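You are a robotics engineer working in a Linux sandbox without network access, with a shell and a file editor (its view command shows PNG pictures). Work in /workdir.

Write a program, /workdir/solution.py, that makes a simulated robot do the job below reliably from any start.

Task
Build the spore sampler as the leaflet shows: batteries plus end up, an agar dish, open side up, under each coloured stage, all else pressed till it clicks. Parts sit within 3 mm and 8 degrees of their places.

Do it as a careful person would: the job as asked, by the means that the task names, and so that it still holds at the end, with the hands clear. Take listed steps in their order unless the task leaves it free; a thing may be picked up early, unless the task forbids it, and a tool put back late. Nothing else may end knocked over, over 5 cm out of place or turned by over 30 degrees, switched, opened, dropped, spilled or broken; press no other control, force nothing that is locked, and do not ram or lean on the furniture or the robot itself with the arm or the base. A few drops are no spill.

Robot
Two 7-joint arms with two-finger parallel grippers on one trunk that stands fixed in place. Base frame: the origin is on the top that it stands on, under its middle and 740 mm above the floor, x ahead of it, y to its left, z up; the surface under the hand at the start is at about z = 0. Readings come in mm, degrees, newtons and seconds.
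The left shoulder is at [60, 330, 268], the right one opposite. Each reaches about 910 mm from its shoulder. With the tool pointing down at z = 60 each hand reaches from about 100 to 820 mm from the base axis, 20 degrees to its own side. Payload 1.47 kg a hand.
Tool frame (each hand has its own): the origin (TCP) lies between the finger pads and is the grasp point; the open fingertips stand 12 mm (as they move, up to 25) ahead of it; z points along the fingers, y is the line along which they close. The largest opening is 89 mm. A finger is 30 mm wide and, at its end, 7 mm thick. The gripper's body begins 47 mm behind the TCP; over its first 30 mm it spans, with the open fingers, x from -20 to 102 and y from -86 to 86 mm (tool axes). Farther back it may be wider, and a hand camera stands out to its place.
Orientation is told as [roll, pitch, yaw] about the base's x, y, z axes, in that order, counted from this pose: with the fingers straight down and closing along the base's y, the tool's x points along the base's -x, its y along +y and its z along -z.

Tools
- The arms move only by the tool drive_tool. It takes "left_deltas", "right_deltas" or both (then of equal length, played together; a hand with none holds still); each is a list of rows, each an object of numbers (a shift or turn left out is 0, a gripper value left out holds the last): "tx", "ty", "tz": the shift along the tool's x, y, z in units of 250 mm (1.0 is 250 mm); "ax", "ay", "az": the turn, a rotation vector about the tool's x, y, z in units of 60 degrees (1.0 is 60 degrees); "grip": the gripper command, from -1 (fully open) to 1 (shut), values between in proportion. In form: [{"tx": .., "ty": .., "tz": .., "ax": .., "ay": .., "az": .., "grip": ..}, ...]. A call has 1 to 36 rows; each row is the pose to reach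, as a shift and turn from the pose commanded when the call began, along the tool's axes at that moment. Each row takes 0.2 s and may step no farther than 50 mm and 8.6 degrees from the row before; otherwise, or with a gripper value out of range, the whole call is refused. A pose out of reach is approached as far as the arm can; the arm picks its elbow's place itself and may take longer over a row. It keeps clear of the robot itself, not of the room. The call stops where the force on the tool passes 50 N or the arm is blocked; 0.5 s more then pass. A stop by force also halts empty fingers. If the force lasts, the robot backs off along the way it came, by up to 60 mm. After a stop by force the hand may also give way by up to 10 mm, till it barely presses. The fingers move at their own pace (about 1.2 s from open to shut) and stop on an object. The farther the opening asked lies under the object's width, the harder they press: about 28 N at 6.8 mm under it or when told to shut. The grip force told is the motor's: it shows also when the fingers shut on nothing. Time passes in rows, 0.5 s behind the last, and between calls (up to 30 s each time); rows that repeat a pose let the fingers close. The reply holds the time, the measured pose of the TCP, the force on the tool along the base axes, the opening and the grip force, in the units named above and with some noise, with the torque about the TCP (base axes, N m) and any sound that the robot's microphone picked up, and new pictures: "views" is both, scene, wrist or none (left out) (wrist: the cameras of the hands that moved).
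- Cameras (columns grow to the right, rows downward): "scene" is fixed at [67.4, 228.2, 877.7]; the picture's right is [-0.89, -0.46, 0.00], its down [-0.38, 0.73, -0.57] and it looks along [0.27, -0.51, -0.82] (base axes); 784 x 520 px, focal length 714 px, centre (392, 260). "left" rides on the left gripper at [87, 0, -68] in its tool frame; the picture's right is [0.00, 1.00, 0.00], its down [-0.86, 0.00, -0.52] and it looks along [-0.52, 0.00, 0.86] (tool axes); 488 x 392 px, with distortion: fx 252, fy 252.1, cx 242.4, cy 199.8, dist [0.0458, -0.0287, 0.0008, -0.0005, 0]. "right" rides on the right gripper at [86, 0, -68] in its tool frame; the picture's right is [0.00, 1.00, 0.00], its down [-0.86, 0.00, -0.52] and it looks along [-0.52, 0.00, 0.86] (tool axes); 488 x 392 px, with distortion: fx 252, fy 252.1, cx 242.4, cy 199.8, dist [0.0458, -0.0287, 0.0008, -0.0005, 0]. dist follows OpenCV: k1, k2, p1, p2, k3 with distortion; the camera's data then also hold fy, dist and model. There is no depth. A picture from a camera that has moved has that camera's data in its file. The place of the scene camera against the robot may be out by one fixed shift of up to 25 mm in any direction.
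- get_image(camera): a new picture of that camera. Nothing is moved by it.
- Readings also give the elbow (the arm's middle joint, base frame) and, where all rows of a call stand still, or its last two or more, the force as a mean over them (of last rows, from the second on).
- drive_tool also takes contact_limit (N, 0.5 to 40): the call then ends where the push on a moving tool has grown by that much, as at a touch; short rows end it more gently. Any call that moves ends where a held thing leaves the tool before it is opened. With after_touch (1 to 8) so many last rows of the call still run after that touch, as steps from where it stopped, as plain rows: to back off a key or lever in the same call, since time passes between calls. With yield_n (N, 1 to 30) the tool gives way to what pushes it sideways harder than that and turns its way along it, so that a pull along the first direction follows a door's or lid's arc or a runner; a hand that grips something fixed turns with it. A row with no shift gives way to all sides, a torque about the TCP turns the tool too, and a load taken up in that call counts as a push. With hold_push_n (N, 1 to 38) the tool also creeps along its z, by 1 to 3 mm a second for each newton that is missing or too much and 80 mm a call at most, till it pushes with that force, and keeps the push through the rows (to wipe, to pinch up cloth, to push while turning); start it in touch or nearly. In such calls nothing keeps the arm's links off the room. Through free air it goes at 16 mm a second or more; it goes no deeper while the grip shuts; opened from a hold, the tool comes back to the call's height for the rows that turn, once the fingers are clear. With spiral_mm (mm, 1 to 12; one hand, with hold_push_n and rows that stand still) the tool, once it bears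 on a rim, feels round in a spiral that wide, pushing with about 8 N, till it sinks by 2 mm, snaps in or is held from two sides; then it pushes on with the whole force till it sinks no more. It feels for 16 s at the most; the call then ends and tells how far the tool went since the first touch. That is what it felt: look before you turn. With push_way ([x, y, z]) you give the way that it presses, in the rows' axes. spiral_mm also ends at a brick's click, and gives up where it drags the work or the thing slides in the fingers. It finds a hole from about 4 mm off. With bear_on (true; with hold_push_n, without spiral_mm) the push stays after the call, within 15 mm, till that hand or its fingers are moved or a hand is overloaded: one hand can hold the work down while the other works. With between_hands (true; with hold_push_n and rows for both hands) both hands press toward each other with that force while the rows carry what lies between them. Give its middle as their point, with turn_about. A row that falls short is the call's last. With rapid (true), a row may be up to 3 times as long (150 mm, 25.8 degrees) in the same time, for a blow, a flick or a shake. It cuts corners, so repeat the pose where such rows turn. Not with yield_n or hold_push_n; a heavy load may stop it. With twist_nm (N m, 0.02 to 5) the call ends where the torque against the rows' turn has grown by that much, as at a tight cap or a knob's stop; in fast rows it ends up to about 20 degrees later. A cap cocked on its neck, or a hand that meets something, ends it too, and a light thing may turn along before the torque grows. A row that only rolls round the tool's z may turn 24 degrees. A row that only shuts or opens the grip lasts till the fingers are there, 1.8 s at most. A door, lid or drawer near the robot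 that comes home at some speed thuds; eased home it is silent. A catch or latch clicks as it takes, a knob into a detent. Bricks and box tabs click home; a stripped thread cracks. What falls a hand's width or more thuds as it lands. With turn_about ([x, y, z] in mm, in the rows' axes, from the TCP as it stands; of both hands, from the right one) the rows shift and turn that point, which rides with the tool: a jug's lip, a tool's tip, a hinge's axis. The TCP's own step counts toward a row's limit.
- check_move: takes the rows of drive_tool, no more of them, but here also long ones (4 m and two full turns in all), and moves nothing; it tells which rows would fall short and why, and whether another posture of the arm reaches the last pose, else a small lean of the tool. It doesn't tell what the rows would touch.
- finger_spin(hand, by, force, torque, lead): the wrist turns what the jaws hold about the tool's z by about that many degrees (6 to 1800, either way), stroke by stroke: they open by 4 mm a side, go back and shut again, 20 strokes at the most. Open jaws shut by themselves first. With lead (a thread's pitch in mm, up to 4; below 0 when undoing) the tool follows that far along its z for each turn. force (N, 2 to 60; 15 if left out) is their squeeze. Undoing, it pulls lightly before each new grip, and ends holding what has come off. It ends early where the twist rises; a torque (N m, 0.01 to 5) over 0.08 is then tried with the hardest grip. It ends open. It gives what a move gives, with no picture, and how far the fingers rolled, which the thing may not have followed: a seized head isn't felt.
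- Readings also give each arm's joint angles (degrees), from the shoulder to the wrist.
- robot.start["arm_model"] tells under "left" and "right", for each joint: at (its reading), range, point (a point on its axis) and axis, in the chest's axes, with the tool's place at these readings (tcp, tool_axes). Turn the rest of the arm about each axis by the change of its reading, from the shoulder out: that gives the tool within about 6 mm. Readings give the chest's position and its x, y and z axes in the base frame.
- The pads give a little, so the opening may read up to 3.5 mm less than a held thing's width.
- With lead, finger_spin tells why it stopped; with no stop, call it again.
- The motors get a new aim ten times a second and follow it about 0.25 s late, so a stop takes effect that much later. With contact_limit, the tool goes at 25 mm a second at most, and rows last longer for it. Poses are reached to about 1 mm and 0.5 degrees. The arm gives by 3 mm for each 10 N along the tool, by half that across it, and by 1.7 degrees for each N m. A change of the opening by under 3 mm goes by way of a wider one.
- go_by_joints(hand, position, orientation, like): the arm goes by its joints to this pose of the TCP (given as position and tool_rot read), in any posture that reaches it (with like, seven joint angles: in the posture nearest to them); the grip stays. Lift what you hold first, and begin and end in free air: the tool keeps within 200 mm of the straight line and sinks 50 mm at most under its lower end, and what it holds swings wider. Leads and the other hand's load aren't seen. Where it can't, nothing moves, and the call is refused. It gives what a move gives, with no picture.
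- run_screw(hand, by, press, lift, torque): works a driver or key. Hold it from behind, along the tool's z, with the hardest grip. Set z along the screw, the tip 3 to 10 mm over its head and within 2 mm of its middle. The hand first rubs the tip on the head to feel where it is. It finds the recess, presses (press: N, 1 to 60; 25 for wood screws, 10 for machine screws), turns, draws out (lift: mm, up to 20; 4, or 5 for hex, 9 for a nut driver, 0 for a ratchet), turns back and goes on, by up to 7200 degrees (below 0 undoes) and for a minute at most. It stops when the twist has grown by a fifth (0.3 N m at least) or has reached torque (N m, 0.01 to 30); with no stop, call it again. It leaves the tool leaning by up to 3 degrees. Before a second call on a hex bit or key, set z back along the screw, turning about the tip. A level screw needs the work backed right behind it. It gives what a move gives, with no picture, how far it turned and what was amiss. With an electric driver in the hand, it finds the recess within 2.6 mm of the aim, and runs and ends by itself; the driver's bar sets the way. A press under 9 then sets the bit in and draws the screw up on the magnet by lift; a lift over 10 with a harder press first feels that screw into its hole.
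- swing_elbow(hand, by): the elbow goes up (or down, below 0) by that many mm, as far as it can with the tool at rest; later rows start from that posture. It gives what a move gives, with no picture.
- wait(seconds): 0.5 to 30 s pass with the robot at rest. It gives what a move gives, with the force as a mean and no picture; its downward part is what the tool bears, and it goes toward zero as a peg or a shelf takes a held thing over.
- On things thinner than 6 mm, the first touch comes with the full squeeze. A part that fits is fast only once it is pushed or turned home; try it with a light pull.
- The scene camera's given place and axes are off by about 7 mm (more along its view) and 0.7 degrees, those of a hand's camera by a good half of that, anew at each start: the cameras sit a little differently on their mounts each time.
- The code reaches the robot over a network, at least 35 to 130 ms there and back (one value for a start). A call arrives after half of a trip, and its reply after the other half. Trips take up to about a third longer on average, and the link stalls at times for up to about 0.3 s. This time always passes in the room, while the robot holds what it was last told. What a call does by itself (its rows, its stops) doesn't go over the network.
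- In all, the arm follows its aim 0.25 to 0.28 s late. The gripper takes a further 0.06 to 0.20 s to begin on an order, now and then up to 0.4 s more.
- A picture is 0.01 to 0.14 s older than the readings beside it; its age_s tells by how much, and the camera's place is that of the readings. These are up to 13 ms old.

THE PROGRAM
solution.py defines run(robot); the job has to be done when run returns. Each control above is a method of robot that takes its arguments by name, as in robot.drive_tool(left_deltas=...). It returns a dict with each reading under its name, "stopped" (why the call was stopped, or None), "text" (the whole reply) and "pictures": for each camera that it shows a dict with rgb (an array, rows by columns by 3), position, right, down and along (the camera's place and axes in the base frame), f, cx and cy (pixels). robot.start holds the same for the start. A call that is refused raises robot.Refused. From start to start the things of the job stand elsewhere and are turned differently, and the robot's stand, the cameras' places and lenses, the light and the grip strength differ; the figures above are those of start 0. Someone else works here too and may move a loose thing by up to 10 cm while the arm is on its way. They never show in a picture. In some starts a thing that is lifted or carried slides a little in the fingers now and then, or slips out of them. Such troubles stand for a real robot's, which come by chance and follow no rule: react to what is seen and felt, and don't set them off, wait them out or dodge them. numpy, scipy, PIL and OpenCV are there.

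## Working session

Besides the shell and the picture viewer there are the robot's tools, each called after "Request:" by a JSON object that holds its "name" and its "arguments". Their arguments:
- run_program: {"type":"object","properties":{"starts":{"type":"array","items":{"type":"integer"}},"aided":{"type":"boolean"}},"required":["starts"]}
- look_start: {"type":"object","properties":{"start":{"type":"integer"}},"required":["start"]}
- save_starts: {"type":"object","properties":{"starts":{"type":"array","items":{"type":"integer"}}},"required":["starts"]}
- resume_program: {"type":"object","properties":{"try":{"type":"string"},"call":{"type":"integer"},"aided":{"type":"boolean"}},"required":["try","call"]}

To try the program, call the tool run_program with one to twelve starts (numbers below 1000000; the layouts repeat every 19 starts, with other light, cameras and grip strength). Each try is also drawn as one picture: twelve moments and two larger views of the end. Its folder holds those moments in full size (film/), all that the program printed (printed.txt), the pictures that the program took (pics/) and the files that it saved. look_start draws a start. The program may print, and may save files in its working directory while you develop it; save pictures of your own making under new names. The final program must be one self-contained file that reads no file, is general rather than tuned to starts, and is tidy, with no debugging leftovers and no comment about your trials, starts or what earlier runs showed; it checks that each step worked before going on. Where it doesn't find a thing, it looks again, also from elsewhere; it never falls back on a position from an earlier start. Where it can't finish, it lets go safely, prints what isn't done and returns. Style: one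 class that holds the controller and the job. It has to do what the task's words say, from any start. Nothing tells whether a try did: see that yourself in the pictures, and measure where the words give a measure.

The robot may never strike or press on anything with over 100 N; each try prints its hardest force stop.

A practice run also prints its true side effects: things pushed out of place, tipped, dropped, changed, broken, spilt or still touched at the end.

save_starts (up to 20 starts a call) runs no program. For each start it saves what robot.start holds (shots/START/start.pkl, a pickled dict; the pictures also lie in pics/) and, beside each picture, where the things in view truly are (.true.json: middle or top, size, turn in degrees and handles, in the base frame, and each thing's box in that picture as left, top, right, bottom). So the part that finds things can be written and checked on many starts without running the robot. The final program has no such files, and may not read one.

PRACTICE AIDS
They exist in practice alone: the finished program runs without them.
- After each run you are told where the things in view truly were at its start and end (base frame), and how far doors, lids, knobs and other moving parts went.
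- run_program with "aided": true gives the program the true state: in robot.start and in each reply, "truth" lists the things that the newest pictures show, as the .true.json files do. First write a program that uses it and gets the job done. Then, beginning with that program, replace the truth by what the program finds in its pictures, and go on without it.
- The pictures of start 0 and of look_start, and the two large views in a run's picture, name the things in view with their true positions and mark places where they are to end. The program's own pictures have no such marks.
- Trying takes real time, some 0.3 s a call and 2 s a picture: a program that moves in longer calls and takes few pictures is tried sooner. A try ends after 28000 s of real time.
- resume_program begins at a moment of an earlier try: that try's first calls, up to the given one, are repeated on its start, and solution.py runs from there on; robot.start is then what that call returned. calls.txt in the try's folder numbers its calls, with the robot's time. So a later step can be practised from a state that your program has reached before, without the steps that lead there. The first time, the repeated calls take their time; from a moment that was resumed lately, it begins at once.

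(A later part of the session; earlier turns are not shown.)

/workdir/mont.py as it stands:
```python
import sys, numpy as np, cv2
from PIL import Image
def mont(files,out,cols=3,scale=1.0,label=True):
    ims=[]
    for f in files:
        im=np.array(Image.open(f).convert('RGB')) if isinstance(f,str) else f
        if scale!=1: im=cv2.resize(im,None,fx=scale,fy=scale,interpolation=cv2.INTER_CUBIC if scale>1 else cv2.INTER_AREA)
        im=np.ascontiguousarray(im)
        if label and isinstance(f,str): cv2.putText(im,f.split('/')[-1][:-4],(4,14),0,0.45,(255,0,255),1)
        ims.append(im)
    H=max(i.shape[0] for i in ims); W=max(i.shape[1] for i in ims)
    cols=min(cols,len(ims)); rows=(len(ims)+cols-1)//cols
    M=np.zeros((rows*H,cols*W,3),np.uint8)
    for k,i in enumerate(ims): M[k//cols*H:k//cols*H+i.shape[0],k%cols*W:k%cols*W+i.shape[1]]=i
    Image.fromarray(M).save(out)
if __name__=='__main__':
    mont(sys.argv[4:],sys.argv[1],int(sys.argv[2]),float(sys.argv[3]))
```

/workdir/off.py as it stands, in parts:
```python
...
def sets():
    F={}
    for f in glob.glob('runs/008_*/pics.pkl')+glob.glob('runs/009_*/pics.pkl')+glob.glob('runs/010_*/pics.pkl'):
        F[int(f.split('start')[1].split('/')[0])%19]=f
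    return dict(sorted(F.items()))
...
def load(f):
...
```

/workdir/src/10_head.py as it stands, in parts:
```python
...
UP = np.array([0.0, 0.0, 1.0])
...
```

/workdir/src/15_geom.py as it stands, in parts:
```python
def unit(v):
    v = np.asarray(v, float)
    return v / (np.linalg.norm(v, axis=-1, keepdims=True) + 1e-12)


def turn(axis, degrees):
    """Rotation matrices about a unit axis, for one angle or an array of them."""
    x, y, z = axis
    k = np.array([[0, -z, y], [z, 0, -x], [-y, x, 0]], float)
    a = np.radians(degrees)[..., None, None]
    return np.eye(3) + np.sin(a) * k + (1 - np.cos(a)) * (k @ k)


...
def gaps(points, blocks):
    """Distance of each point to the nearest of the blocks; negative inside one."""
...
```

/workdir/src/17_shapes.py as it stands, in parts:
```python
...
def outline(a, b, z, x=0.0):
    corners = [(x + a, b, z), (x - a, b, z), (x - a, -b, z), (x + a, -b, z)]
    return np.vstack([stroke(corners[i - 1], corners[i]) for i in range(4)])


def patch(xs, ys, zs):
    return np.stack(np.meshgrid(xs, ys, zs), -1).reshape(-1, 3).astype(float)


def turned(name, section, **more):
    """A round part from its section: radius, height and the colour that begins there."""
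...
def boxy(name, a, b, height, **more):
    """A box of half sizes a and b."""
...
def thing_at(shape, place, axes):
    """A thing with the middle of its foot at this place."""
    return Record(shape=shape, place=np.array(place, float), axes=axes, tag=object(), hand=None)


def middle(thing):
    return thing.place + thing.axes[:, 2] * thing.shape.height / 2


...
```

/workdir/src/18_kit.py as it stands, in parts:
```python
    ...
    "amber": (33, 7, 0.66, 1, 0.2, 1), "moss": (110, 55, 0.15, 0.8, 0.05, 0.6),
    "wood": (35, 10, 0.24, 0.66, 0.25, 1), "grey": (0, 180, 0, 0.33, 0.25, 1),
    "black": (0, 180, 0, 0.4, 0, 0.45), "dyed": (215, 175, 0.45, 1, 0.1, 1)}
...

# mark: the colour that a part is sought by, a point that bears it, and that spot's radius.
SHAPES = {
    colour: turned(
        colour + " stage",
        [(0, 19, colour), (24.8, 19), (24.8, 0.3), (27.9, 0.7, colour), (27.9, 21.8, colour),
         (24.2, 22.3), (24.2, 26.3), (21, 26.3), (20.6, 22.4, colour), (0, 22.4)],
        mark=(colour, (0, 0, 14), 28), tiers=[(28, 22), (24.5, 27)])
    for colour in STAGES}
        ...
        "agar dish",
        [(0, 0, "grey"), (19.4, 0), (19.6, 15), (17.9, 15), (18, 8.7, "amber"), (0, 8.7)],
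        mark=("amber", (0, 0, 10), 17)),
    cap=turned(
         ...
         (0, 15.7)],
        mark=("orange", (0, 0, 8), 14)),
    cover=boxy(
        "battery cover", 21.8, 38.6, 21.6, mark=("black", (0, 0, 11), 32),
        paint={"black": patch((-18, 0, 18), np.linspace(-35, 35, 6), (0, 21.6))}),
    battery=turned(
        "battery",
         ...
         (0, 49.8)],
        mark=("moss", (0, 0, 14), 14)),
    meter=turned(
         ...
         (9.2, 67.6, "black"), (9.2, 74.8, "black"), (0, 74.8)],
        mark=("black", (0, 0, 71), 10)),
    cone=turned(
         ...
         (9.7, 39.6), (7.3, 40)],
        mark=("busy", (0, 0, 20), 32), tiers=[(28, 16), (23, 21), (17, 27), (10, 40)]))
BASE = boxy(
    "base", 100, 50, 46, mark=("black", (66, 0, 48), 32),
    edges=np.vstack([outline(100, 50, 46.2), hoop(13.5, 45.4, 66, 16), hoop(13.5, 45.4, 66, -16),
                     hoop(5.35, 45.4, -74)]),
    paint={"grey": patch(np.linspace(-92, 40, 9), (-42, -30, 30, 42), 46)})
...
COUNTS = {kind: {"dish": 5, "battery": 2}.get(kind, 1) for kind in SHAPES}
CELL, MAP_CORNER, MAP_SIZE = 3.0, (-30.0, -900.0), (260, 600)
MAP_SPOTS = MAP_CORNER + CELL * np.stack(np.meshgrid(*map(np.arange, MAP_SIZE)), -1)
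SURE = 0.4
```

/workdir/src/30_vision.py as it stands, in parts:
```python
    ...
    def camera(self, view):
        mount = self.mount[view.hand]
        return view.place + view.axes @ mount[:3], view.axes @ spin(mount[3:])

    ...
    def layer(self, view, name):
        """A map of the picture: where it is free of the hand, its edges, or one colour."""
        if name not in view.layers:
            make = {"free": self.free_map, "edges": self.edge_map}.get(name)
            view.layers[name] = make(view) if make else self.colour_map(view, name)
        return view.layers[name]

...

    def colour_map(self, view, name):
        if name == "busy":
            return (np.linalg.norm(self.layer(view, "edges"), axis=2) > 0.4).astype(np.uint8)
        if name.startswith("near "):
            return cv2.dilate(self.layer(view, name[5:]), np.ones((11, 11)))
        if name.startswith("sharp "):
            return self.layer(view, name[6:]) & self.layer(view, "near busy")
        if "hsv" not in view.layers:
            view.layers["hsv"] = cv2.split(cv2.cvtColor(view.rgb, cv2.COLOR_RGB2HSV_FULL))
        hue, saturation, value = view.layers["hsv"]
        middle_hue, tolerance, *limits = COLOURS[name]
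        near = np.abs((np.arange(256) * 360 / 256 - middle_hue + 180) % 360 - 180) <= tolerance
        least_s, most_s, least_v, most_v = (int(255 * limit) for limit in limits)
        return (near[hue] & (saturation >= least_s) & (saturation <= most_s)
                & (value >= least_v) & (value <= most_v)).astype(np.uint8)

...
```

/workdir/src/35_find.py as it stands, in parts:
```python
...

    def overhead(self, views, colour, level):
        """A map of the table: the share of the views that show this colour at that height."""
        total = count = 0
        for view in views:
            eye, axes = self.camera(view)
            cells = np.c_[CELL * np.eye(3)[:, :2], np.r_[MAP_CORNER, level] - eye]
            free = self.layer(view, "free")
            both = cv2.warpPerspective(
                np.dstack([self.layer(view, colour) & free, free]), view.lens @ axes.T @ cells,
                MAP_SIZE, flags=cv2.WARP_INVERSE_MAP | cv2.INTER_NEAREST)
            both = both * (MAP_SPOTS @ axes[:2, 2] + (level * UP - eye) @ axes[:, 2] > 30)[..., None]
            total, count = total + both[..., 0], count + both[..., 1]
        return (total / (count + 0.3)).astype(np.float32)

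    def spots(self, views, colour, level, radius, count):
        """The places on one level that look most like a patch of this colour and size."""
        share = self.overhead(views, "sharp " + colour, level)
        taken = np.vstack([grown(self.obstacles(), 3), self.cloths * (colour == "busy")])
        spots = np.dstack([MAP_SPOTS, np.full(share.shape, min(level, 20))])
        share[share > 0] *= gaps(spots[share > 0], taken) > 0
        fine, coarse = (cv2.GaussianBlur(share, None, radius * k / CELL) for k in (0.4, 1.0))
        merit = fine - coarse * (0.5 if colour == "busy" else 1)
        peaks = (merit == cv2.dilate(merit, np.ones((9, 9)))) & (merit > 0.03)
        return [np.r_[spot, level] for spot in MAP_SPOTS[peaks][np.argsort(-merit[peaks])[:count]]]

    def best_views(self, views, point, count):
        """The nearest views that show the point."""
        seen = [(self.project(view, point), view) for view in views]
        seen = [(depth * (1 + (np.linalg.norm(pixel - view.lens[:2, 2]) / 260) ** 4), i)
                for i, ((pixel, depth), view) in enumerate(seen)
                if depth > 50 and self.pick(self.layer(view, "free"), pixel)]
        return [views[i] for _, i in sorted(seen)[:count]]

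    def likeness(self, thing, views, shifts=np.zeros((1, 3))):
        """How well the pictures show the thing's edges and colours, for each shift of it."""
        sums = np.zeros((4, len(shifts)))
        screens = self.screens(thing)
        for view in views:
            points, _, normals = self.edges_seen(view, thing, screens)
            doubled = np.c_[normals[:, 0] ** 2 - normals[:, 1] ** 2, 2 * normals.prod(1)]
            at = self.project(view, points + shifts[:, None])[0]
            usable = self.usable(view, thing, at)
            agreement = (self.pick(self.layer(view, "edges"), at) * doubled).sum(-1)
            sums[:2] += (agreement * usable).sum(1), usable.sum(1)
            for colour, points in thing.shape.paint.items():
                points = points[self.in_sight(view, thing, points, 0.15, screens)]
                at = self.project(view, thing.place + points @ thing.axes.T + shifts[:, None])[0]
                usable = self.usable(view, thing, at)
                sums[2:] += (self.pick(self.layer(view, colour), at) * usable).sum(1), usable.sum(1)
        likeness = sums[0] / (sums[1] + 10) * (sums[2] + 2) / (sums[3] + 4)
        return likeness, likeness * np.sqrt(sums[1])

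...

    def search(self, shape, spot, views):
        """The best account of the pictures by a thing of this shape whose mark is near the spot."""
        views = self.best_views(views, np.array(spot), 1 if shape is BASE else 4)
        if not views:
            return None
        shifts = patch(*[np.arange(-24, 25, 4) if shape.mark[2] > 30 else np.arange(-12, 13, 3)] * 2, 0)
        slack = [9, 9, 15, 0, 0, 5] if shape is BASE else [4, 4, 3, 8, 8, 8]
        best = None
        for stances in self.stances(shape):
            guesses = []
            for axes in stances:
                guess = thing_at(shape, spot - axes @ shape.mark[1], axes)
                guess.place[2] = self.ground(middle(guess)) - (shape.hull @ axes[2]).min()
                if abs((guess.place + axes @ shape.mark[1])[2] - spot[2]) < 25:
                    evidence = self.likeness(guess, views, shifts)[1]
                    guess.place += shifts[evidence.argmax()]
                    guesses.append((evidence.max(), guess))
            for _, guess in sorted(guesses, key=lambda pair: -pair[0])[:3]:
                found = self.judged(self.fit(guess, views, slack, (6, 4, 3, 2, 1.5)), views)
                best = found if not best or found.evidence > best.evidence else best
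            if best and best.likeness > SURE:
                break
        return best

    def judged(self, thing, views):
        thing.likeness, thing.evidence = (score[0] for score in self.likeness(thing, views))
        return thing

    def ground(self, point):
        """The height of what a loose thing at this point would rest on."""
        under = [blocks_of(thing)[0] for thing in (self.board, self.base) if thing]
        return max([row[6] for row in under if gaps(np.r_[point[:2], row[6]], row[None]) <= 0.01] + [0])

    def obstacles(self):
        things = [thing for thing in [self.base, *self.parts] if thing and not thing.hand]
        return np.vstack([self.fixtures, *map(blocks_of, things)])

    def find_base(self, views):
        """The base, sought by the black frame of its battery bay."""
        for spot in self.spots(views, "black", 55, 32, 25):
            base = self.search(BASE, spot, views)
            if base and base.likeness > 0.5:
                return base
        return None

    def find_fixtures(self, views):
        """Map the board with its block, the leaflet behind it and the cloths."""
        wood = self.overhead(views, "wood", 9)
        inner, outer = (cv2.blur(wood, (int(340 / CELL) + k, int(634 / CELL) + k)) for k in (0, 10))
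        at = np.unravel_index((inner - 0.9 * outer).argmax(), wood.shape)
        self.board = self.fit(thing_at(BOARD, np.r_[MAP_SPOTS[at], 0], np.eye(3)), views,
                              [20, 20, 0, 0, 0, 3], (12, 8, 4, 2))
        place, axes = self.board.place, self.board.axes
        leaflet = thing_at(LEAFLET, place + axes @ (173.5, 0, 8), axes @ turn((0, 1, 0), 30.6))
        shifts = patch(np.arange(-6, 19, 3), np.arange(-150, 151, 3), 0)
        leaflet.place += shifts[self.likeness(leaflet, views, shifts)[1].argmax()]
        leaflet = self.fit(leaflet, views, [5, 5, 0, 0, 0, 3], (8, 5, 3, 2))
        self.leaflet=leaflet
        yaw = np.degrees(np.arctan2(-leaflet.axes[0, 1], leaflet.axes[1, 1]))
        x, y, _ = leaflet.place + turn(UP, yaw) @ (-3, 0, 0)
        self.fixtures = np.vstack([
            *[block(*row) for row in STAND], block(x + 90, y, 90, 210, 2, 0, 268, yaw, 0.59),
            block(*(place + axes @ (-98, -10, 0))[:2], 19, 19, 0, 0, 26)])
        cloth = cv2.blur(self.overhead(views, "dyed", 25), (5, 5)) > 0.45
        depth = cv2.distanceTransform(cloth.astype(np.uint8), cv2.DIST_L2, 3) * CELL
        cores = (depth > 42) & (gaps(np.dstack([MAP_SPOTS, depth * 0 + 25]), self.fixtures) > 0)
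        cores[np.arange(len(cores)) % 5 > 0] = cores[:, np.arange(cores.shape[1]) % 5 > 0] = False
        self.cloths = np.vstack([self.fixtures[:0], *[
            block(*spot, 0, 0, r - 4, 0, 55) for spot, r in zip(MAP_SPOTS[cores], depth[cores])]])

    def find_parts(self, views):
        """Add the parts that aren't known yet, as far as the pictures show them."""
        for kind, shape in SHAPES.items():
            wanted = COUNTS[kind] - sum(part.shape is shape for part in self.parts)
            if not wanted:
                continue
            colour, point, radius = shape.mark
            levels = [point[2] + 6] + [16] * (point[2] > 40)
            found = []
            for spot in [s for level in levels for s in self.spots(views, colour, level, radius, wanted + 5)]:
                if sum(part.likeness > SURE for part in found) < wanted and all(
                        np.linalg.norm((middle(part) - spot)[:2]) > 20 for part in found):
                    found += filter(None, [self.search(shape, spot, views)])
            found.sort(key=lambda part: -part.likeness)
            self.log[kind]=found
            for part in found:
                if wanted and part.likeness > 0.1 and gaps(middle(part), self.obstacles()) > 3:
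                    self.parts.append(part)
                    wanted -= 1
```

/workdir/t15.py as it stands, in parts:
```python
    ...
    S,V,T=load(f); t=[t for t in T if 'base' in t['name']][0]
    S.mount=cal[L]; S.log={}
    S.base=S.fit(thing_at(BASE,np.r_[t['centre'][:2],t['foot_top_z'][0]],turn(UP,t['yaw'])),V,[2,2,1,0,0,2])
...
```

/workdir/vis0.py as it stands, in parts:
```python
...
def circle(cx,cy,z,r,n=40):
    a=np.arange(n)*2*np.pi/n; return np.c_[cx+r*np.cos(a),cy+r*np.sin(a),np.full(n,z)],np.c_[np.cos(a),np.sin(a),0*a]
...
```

View /workdir/tmp/a.png

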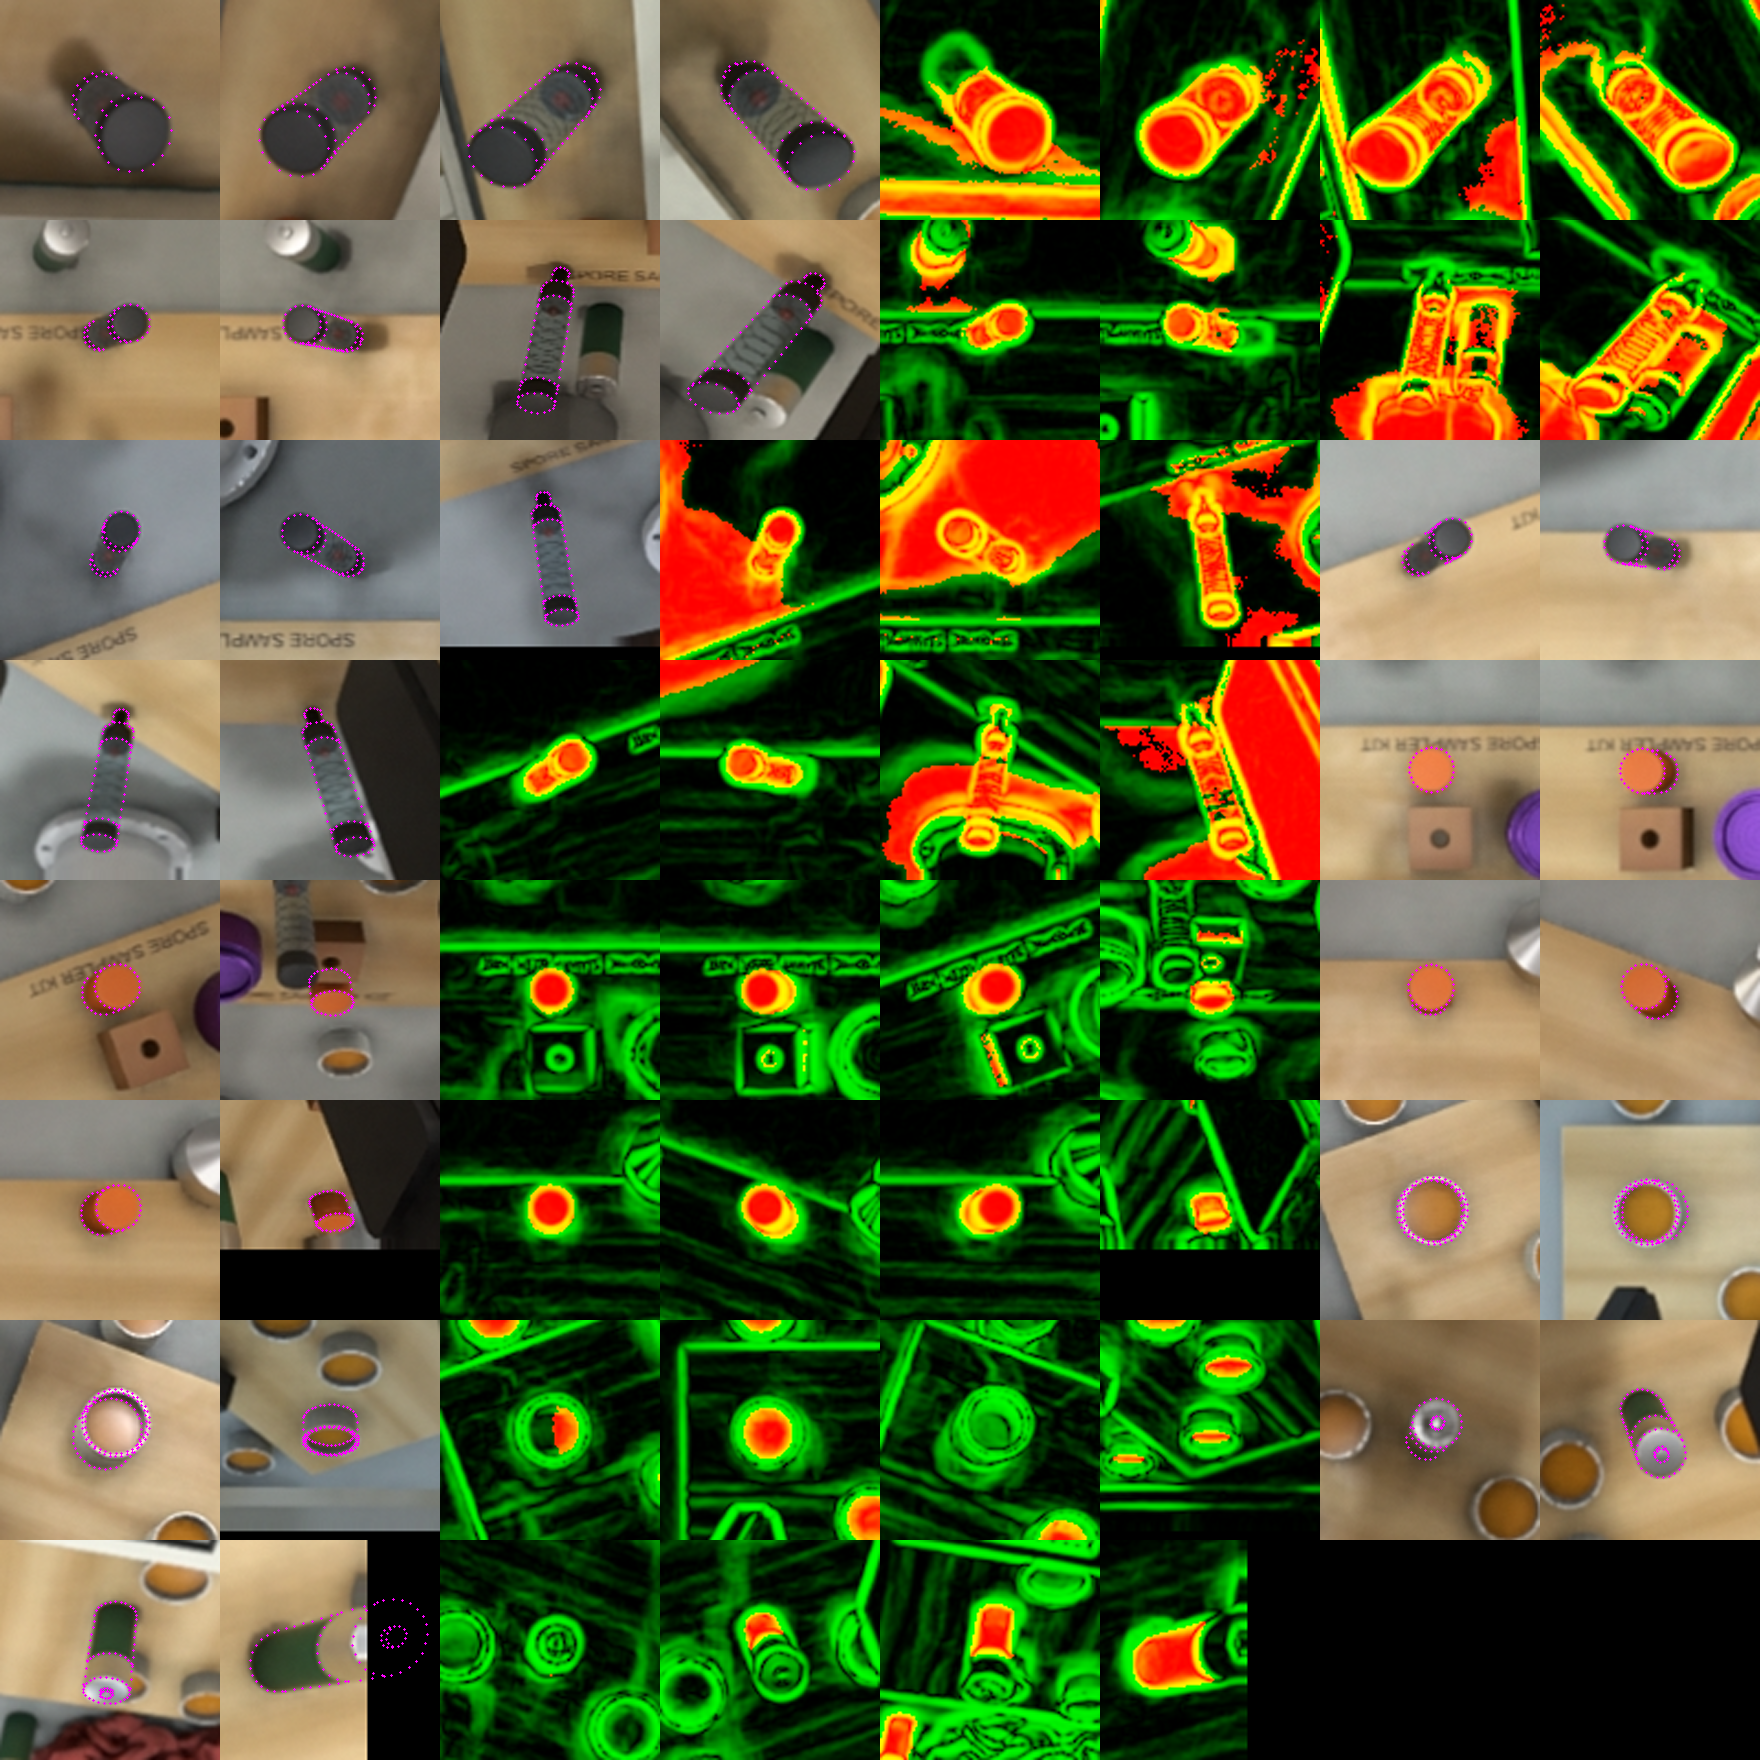

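```bash
cd /workdir && python - <<'E'
s=open('src/35_find.py').read()
a=s.index("    def overhead"); b=s.index("    def best_views")
s=s[:a]+'''    def overhead(self, views, colour, level):
        """Maps of one level: the share of the views that show the colour there, and their count."""
        total = 0
        for view in views:
            eye, axes = self.camera(view)
            cells = np.c_[CELL * np.eye(3)[:, :2], np.r_[MAP_CORNER, level] - eye]
            free = self.layer(view, "free")
            both = cv2.warpPerspective(
                np.dstack([self.layer(view, colour) & free, free]), view.lens @ axes.T @ cells,
                MAP_SIZE, flags=cv2.WARP_INVERSE_MAP | cv2.INTER_NEAREST)
            near = cv2.circle(np.zeros(both.shape[:2], np.uint8), cell_of(eye), int(RANGE / CELL), 1, -1)
            total = total + both * near[..., None]
        shown, count = cv2.split(total.astype(np.float32))
        return shown / (count + 0.3), count

    def votes(self, views, level, distance):
        """A map of one level: how much edge lies at this distance round each spot, facing it."""
        total = np.zeros(MAP_SIZE[::-1], np.float32)
        for view in views:
            eye, axes = self.camera(view)
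            rays = self.layer(view, "contours") @ np.linalg.inv(view.lens).T @ axes.T
            here, ahead = rays[..., :2] * (level - eye[2]) / np.minimum(rays[..., 2:], -1e-3)
            near = np.hypot(*here.T) < RANGE
            here, along = here[near] + eye[:2], (ahead - here)[near]
            for side in (-distance, distance):
                at = np.array(cell_of(here + unit(along[:, ::-1]) * (side, -side)))
                inside = ((at >= 0) & (at < np.c_[list(MAP_SIZE)])).all(0)
                np.add.at(total, tuple(at[::-1, inside]), np.hypot(*along[inside].T).clip(0, 2.5))
        return cv2.GaussianBlur(total, None, 0.9)

    def spots(self, views, colour, level, radii, count):
        """The likeliest places of an outline of these half sizes, with this colour within."""
        share, seen = self.overhead(views, colour, level)
        votes = {radius: self.votes(views, level, radius) for radius in radii}
        merit = np.sqrt(votes[radii[0]] * votes[radii[1]]) / (seen + 1.5)
        merit -= cv2.GaussianBlur(merit, None, 4)
        merit *= 0.1 + cv2.GaussianBlur(share, None, 0.5 * min(radii) / CELL)
        peaks = (merit == cv2.dilate(merit, np.ones((9, 9)))) & (merit > 0)
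        places = np.c_[MAP_SPOTS[peaks], np.full(peaks.sum(), level)][np.argsort(-merit[peaks])[:200]]
        free = gaps(places * (1, 1, 0) + 15 * UP, self.obstacles()) > 3
        return list(places[free][:count])

'''+s[b:]
s=s.replace('self.overhead(views, "wood", 9)','self.overhead(views, "wood", 9)[0]').replace('self.overhead(views, "dyed", 25)','self.overhead(views, "dyed", 25)[0]')
open('src/35_find.py','w').write(s)
s=open('src/30_vision.py').read()
s=s.replace('make = {"free": self.free_map, "edges": self.edge_map}.get(name)','make = dict(free=self.free_map, edges=self.edge_map, contours=self.contours).get(name)')
s=s.replace('''    def colour_map(''','''    def contours(self, view):
        """The pixels on sharp edges, and for each a pixel farther along its edge."""
        image = cv2.GaussianBlur((np.sqrt(view.rgb + 10.0) * 15.5).astype(np.uint8), None, 0.7)
        rows, columns = np.nonzero(cv2.Canny(image, 12, 24, L2gradient=True) & self.layer(view, "free"))
        across = np.arctan2(*self.layer(view, "edges")[rows, columns, ::-1].T) / 2
        pixels = np.c_[columns, rows, np.ones(len(rows))]
        return np.stack([pixels, pixels + np.c_[-np.sin(across), np.cos(across), 0 * across]])

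    def colour_map(''')
open('src/30_vision.py','w').write(s)
s=open('src/18_kit.py').read()
s+='''RANGE = 330


def cell_of(points):
    """Column and row on the table's maps."""
    return np.rint((points[..., :2] - MAP_CORNER) / CELL).astype(int).T.tolist()
'''
open('src/18_kit.py','w').write(s)
E
cat > t17.py <<'E'
from off import *
cal=pickle.load(open('tmp/cal.pkl','rb'))
SG={'base':('grey',52,(50,100)),'purple':('purple',26,(28,28)),'yellow':('yellow',26,(28,28)),'red':('red',26,(28,28)),'dish':('amber',19,(19,19)),'cap':('orange',20,(13.4,13.4)),'cover':('black',26,(21.8,38.6)),'battery':('grey',52,(12.8,12.8)),'meter':('black',79,(9.2,9.2)),'cone':('grey',17,(28,28))}
for L,f in sets().items():
    S,V,T=load(f); t0=time.time(); o=''
    for k,(c,z,r) in SG.items():
        vs=V
        if k=='base': vs=[v for v in V if v.tag=='survey']
        sp=S.spots(vs,c,z,r,30)
        tt=[t for t in T if k in t['name'].split() and not(k=='battery' and 'cover' in t['name'])]
        rk=[]
        for t in tt:
            d=[np.hypot(*(s[:2]-t['centre'][:2])) for s in sp]; i=[i for i,x in enumerate(d) if x<14]
            rk.append(str(i[0])+("'" if d[i[0]]>6 else '') if i else 'X%d'%t['tilt'])
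        o+=' %s:%s'%(k[:3],','.join(sorted(rk)))
        if k=='cover' and not tt: o+=str(sp[0][:2])
        if k=='base':
            S.mount=cal[L]; t=tt[0]
            for v in V: v.layers={}
            S.base=thing_at(BASE,np.r_[t['centre'][:2],t['foot_top_z'][0]],turn(UP,t['yaw'])); S.find_fixtures(V)
    print(L,round(time.time()-t0,1),o,flush=True)
E
python t17.py
```

```text
0 14.6  bas:6 pur:0 yel:0 red:0 dis:0,1,2,3,4 cap:0 cov:1' bat:0,1 met:0 con:0
1 17.3  bas:X0 pur:0 yel:0 red:0 dis:0,1,2,3,4 cap:0 cov:[ 198. -411.] bat:0,1 met:0 con:0
2 15.6  bas:X0 pur:0 yel:0 red:0 dis:0,1,2,3,4 cap:0 cov:[ 330. -261.] bat:0,1 met:0 con:0'
3 17.4  bas:3' pur:0 yel:0 red:0 dis:0,1,2,3,4 cap:0 cov:[546. 315.] bat:0,1 met:0 con:0
4 20.3  bas:4 pur:0 yel:0 red:0 dis:0,1,2,3,4 cap:0 cov:[ 468. -231.] bat:0,X90 met:0 con:0
5 18.8  bas:X0 pur:0 yel:0 red:0 dis:0,1,2,3,4 cap:0 cov:2 bat:0,X90 met:0 con:0
6 20.9  bas:X0 pur:0 yel:0 red:0 dis:0,1,2,3,4 cap:0 cov:[ 186. -423.] bat:0,1 met:0 con:0
7 19.3  bas:X0 pur:0 yel:0 red:0 dis:0,1,2,3,4 cap:0 cov:[162.  99.] bat:0,1 met:0 con:0
8 18.9  bas:X0 pur:0 yel:0 red:0 dis:0,1,2,3,4 cap:0 cov:[ 261. -507.] bat:0,1 met:0 con:0
9 20.2  bas:X0 pur:0 yel:0 red:0 dis:0,1,2,3,4 cap:0 cov:[ 258. -147.] bat:0,1 met:0 con:0
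10 15.6  bas:X0 pur:0 yel:0 red:0 dis:0,1,2,3,4 cap:0 cov:[ 369. -375.] bat:0,1 met:0 con:0
11 16.0  bas:16 pur:0 yel:0 red:0 dis:0,1,2,3,4 cap:0 cov:[ 258. -450.] bat:0,1 met:0 con:0
12 16.0  bas:X0 pur:0 yel:0 red:0 dis:0,1,2,3,4 cap:0 cov:[ 222. -129.] bat:0,1 met:0 con:0
13 18.2  bas:X0 pur:0 yel:0 red:0 dis:0,1,2,3,4 cap:0 cov:[ 228. -369.] bat:0,X90 met:0 con:0
14 17.1  bas:X0 pur:0 yel:0 red:0 dis:0,1,2,3,4 cap:0 cov:[ 174. -363.] bat:0,1 met:0 con:0
15 16.3  bas:9 pur:0 yel:0 red:0 dis:0,1,2,3,4 cap:0 cov:[ 219. -516.] bat:0,1 met:0 con:0
16 14.2  bas:0 pur:0 yel:0,21' red:0 dis:0,1,2,3,4 cap:0 cov:0 bat:0,1 met:0 con:0
17 16.3  bas:X0 pur:0 yel:0 red:0 dis:0,1,2,3,4 cap:0 cov:0 bat:0,1 met:0 con:0
18 17.4  bas:X0 pur:0 yel:0 red:0 dis:0,1,2,3,4 cap:0 cov:1 bat:0,1 met:0 con:0'
```

```bash
cd /workdir
python - <<'E'
import re
s=open('src/18_kit.py').read()
s=s.replace("# mark: the colour that a part is sought by, a point that bears it, and that spot's radius.","# sign: what a thing is sought by: a colour, and the height and half sizes of its clearest outline.")
s=s.replace("mark=(colour, (0, 0, 14), 28)","sign=(colour, 22, 28, 28)").replace('mark=("amber", (0, 0, 10), 17)','sign=("amber", 15, 19, 19)').replace('mark=("orange", (0, 0, 8), 14)','sign=("orange", 16, 13.4, 13.4)')
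s=s.replace('mark=("black", (0, 0, 11), 32)','sign=("black", 22, 21.8, 38.6)').replace('mark=("moss", (0, 0, 14), 14)','sign=("grey", 48, 12.8, 12.8)').replace('mark=("black", (0, 0, 71), 10)','sign=("black", 75, 9.2, 9.2)').replace('mark=("busy", (0, 0, 20), 32)','sign=("grey", 12, 28, 28)').replace('mark=("black", (66, 0, 48), 32)','sign=("grey", 50, 22.5, 22.5)')
a=s.index("    cover=boxy("); b=s.index("    battery=turned(")
cov=s[a:b]; s=s[:a]+s[b:]
s=s.replace("(17, 27), (10, 40)]))\n","(17, 27), (10, 40)]),\n"+cov.rstrip(",\n")+")\n")
s=s.replace('(18, 8.7, "amber")','(18, 8.7, "warm")').replace('"wood": (35','"warm": (31, 10, 0.2, 1, 0.2, 1), "wood": (35')
open('src/18_kit.py','w').write(s)
s=open('src/35_find.py').read()
s=s.replace("free = gaps(places * (1, 1, 0) + 15 * UP, self.obstacles()) > 3","free = gaps(places - (0, 0, max(level - 60, 5)), self.obstacles()) > 3")
a=s.index("    def search"); b=s.index("    def judged")
s=s[:a]+'''    def search(self, shape, spot, views, floor=0.0):
        """The best account of the pictures by a thing of this shape near the spot."""
        floor = max(floor, self.ground(spot))
        views = self.best_views(views, np.r_[spot[:2], floor + shape.height / 2], 1 if shape is BASE else 4)
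        shifts = patch(*[np.arange(-9, 10, 3)] * 2, 0)
        slack = [9, 9, 15, 0, 0, 5] if shape is BASE else [4, 4, 3, 8, 8, 8]
        best = None
        for stances in self.stances(shape) if views else ():
            guesses = []
            for axes in stances:
                place = spot[:2] - axes[:2, 2] * shape.height / 2
                guess = thing_at(shape, np.r_[place, floor - (shape.hull @ axes[2]).min()], axes)
                evidence = self.likeness(guess, views, shifts)[1]
                guess.place += shifts[evidence.argmax()]
                guesses.append((evidence.max(), guess))
            for _, guess in sorted(guesses, key=lambda pair: -pair[0])[:3]:
                found = self.judged(self.fit(guess, views, slack, (5, 3, 2, 1.5)), views)
                best = found if not best or found.evidence > best.evidence else best
            if best.likeness > SURE:
                break
        return best

'''+s[b:]
s=s.replace("        return likeness, likeness * np.sqrt(sums[1])","        return likeness, likeness * np.sqrt(sums[1]) * (1 if thing.axes[2, 2] > 0.7 else 0.87)")
s=s.replace('''        for spot in self.spots(views, "black", 55, 32, 25):''','''        colour, level, *radii = BASE.sign
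        for spot in self.spots(views, colour, level + 7, radii, 12):''').replace("sought by the black frame of its battery bay","sought by its steel ring")
a=s.index("    def find_parts")
s=s[:a]+'''    def find_parts(self, views, floor=0.0):
        """Add the parts that aren't known yet, as far as the pictures show them."""
        for standing, least in (True, SURE), (True, 0.3), (False, 0.3):
            for kind, shape in SHAPES.items():
                wanted = COUNTS[kind] - sum(part.shape is shape for part in self.parts)
                if not wanted:
                    continue
                colour, level, *radii = shape.sign
                if not standing:
                    colour, level = next(iter(shape.paint)), shape.radius or radii[0]
                    radii = [shape.radius or radii[1], shape.height / 2]
                spots = self.spots(views, colour, floor + level + 4.5, radii, wanted + (1 if least == SURE else 4))
                found = []
                for spot in spots:
                    if sum(part.likeness > SURE for part in found) < wanted:
                        found += filter(None, [self.search(shape, spot, views, floor)])
                found.sort(key=lambda part: -part.likeness)
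                self.log[kind]=self.log.get(kind,[])+found
                for part in found:
                    if wanted and part.likeness > least and gaps(middle(part), self.obstacles()) > 3:
                        self.parts.append(part)
                        wanted -= 1
'''
open('src/35_find.py','w').write(s)
s=open('t15.py').read()
s=s.replace("    S.mount=cal[L]; S.log={}","    t0=time.time(); b=S.find_base([v for v in V if v.tag=='survey']); print('base',b and (b.place[:2]-t['centre'][:2]).round(),round(time.time()-t0),end=' ')\n    for v in V: v.layers={}\n    S.mount=cal[L]; S.log={}")
open('t15.py','w').write(s)
E
(OMP_NUM_THREADS=1 python t15.py 0 1 2 3 4 5 6 7 8 9 > tmp/o1.txt & OMP_NUM_THREADS=1 python t15.py 10 11 12 13 14 15 16 17 18 > tmp/o2.txt; wait); cat tmp/o1.txt tmp/o2.txt | cut -c1-400 | sed 's/leaflet.*parts//; s/(0)//g'
```

```text
base [-1. -4.] 2 L 0 24 s  16
 pur:65, blu:62, gre:67, yel:64, red:60, dis:73,69,69,65,57, cap:76, bat:45,43, met:54, con:60, cov:62,
base [-3.  1.] 2 L 1 36 s  16
 pur:58, blu:49, gre:69, yel:62, red:68, dis:81,81,78,72,60, cap:75, bat:50,47, met:48, con:57, cov:36,
base [2. 4.] 2 L 2 36 s  16
 pur:63, blu:54, gre:64, yel:69, red:63, dis:80,74,71,70,64, cap:73, bat:47,39,(5) met:66, con:45, cov:81,
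base [-4.  2.] 2 L 3 27 s  16
 pur:64, blu:58, gre:64, yel:66, red:68, dis:73,73,72,70,68, cap:71, bat:58,55, met:72, con:45, cov:66,
base [ 0. -0.] 2 L 4 49 s  16
 pur:62, blu:57, gre:68, yel:57, red:70, dis:79,78,77,75,65, cap:79, bat:36,46,(7) met:38,(9) con:62, cov:77,
base [0. 2.] 2 L 5 36 s  16
 pur:65, blu:54, gre:66, yel:63, red:65, dis:79,79,73,64,61, cap:72, bat:56,50,(6) met:48, con:51, cov:43[!10mm tilt 9/7 @[156.0, -32.0, 16.0]],
base [5. 4.] 2 L 6 35 s  16
 pur:68, blu:50, gre:68, yel:66, red:68, dis:76,75,73,73,68, cap:71, bat:51,46, met:38,(20) con:51, cov:72,
base [-5.  7.] 2 L 7 24 s  16
 pur:64, blu:58, gre:67, yel:57, red:65, dis:75,74,72,71,62, cap:79, bat:58,42, met:60, con:61, cov:75,
base [ 3. -2.] 2 L 8 24 s  16
 pur:66, blu:52, gre:68, yel:63, red:64, dis:82,78,72,68,59, cap:73, bat:50,43, met:60, con:56, cov:76,
base [ 1. -4.] 1 L 9 26 s  16
 pur:69, blu:52, gre:65, yel:60, red:71, dis:75,73,72,67,66, cap:66, bat:57,51, met:57, con:58, cov:70,
base [-0.  4.] 2 L 10 25 s  16
 pur:65, blu:63, gre:72, yel:74, red:59, dis:81,70,69,68,64, cap:69, bat:50,42, met:65, con:48, cov:72,
base [-3. -1.] 2 L 11 35 s  16
 pur:59, blu:44[!2mm tilt 8/0 @[468.0, 205.0, 23.0]], gre:56, yel:46, red:68, dis:82,80,71,70,67, cap:72, bat:46,38,(7) met:40, con:50, cov:70,
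base [6. 3.] 2 L 12 25 s  16
 pur:67, blu:58, gre:65, yel:57, red:72, dis:76,72,72,65,61, cap:74, bat:53,47, met:65, con:65, cov:78,
base [-5. -0.] 2 L 13 43 s  16
 pur:40, blu:53, gre:69, yel:61, red:68, dis:73,70,69,59,42, cap:56, bat:45,44[!15mm tilt 91/90 @[150.0, 52.0, 13.0]],(8) met:50, con:59, cov:72,
base [ 3. -4.] 2 L 14 27 s  16
 pur:65, blu:59, gre:68, yel:51, red:71, dis:75,75,74,63,59, cap:66, bat:54,45, met:45, con:59, cov:66,
base [ 1. -5.] 2 L 15 27 s  16
 pur:67, blu:60, gre:71, yel:68, red:66, dis:79,74,70,62,59, cap:51, bat:60,52, met:54, con:51, cov:72,
base [ 0. -1.] 2 L 16 25 s  16
 pur:59, blu:59, gre:67, yel:62, red:66, dis:80,74,74,72,70, cap:73, bat:46,41, met:64, con:53, cov:56,
base [-4. -2.] 2 L 17 25 s  16
 pur:49, blu:54, gre:67, yel:62, red:67, dis:77,74,73,63,63, cap:62, bat:46,40, met:47, con:58, cov:64,
base [ 1. -3.] 2 L 18 34 s  16
 pur:62, blu:56, gre:56, yel:52, red:67, dis:80,76,68,65,53, cap:64, bat:46,36,(6) met:52, con:48, cov:76,
```

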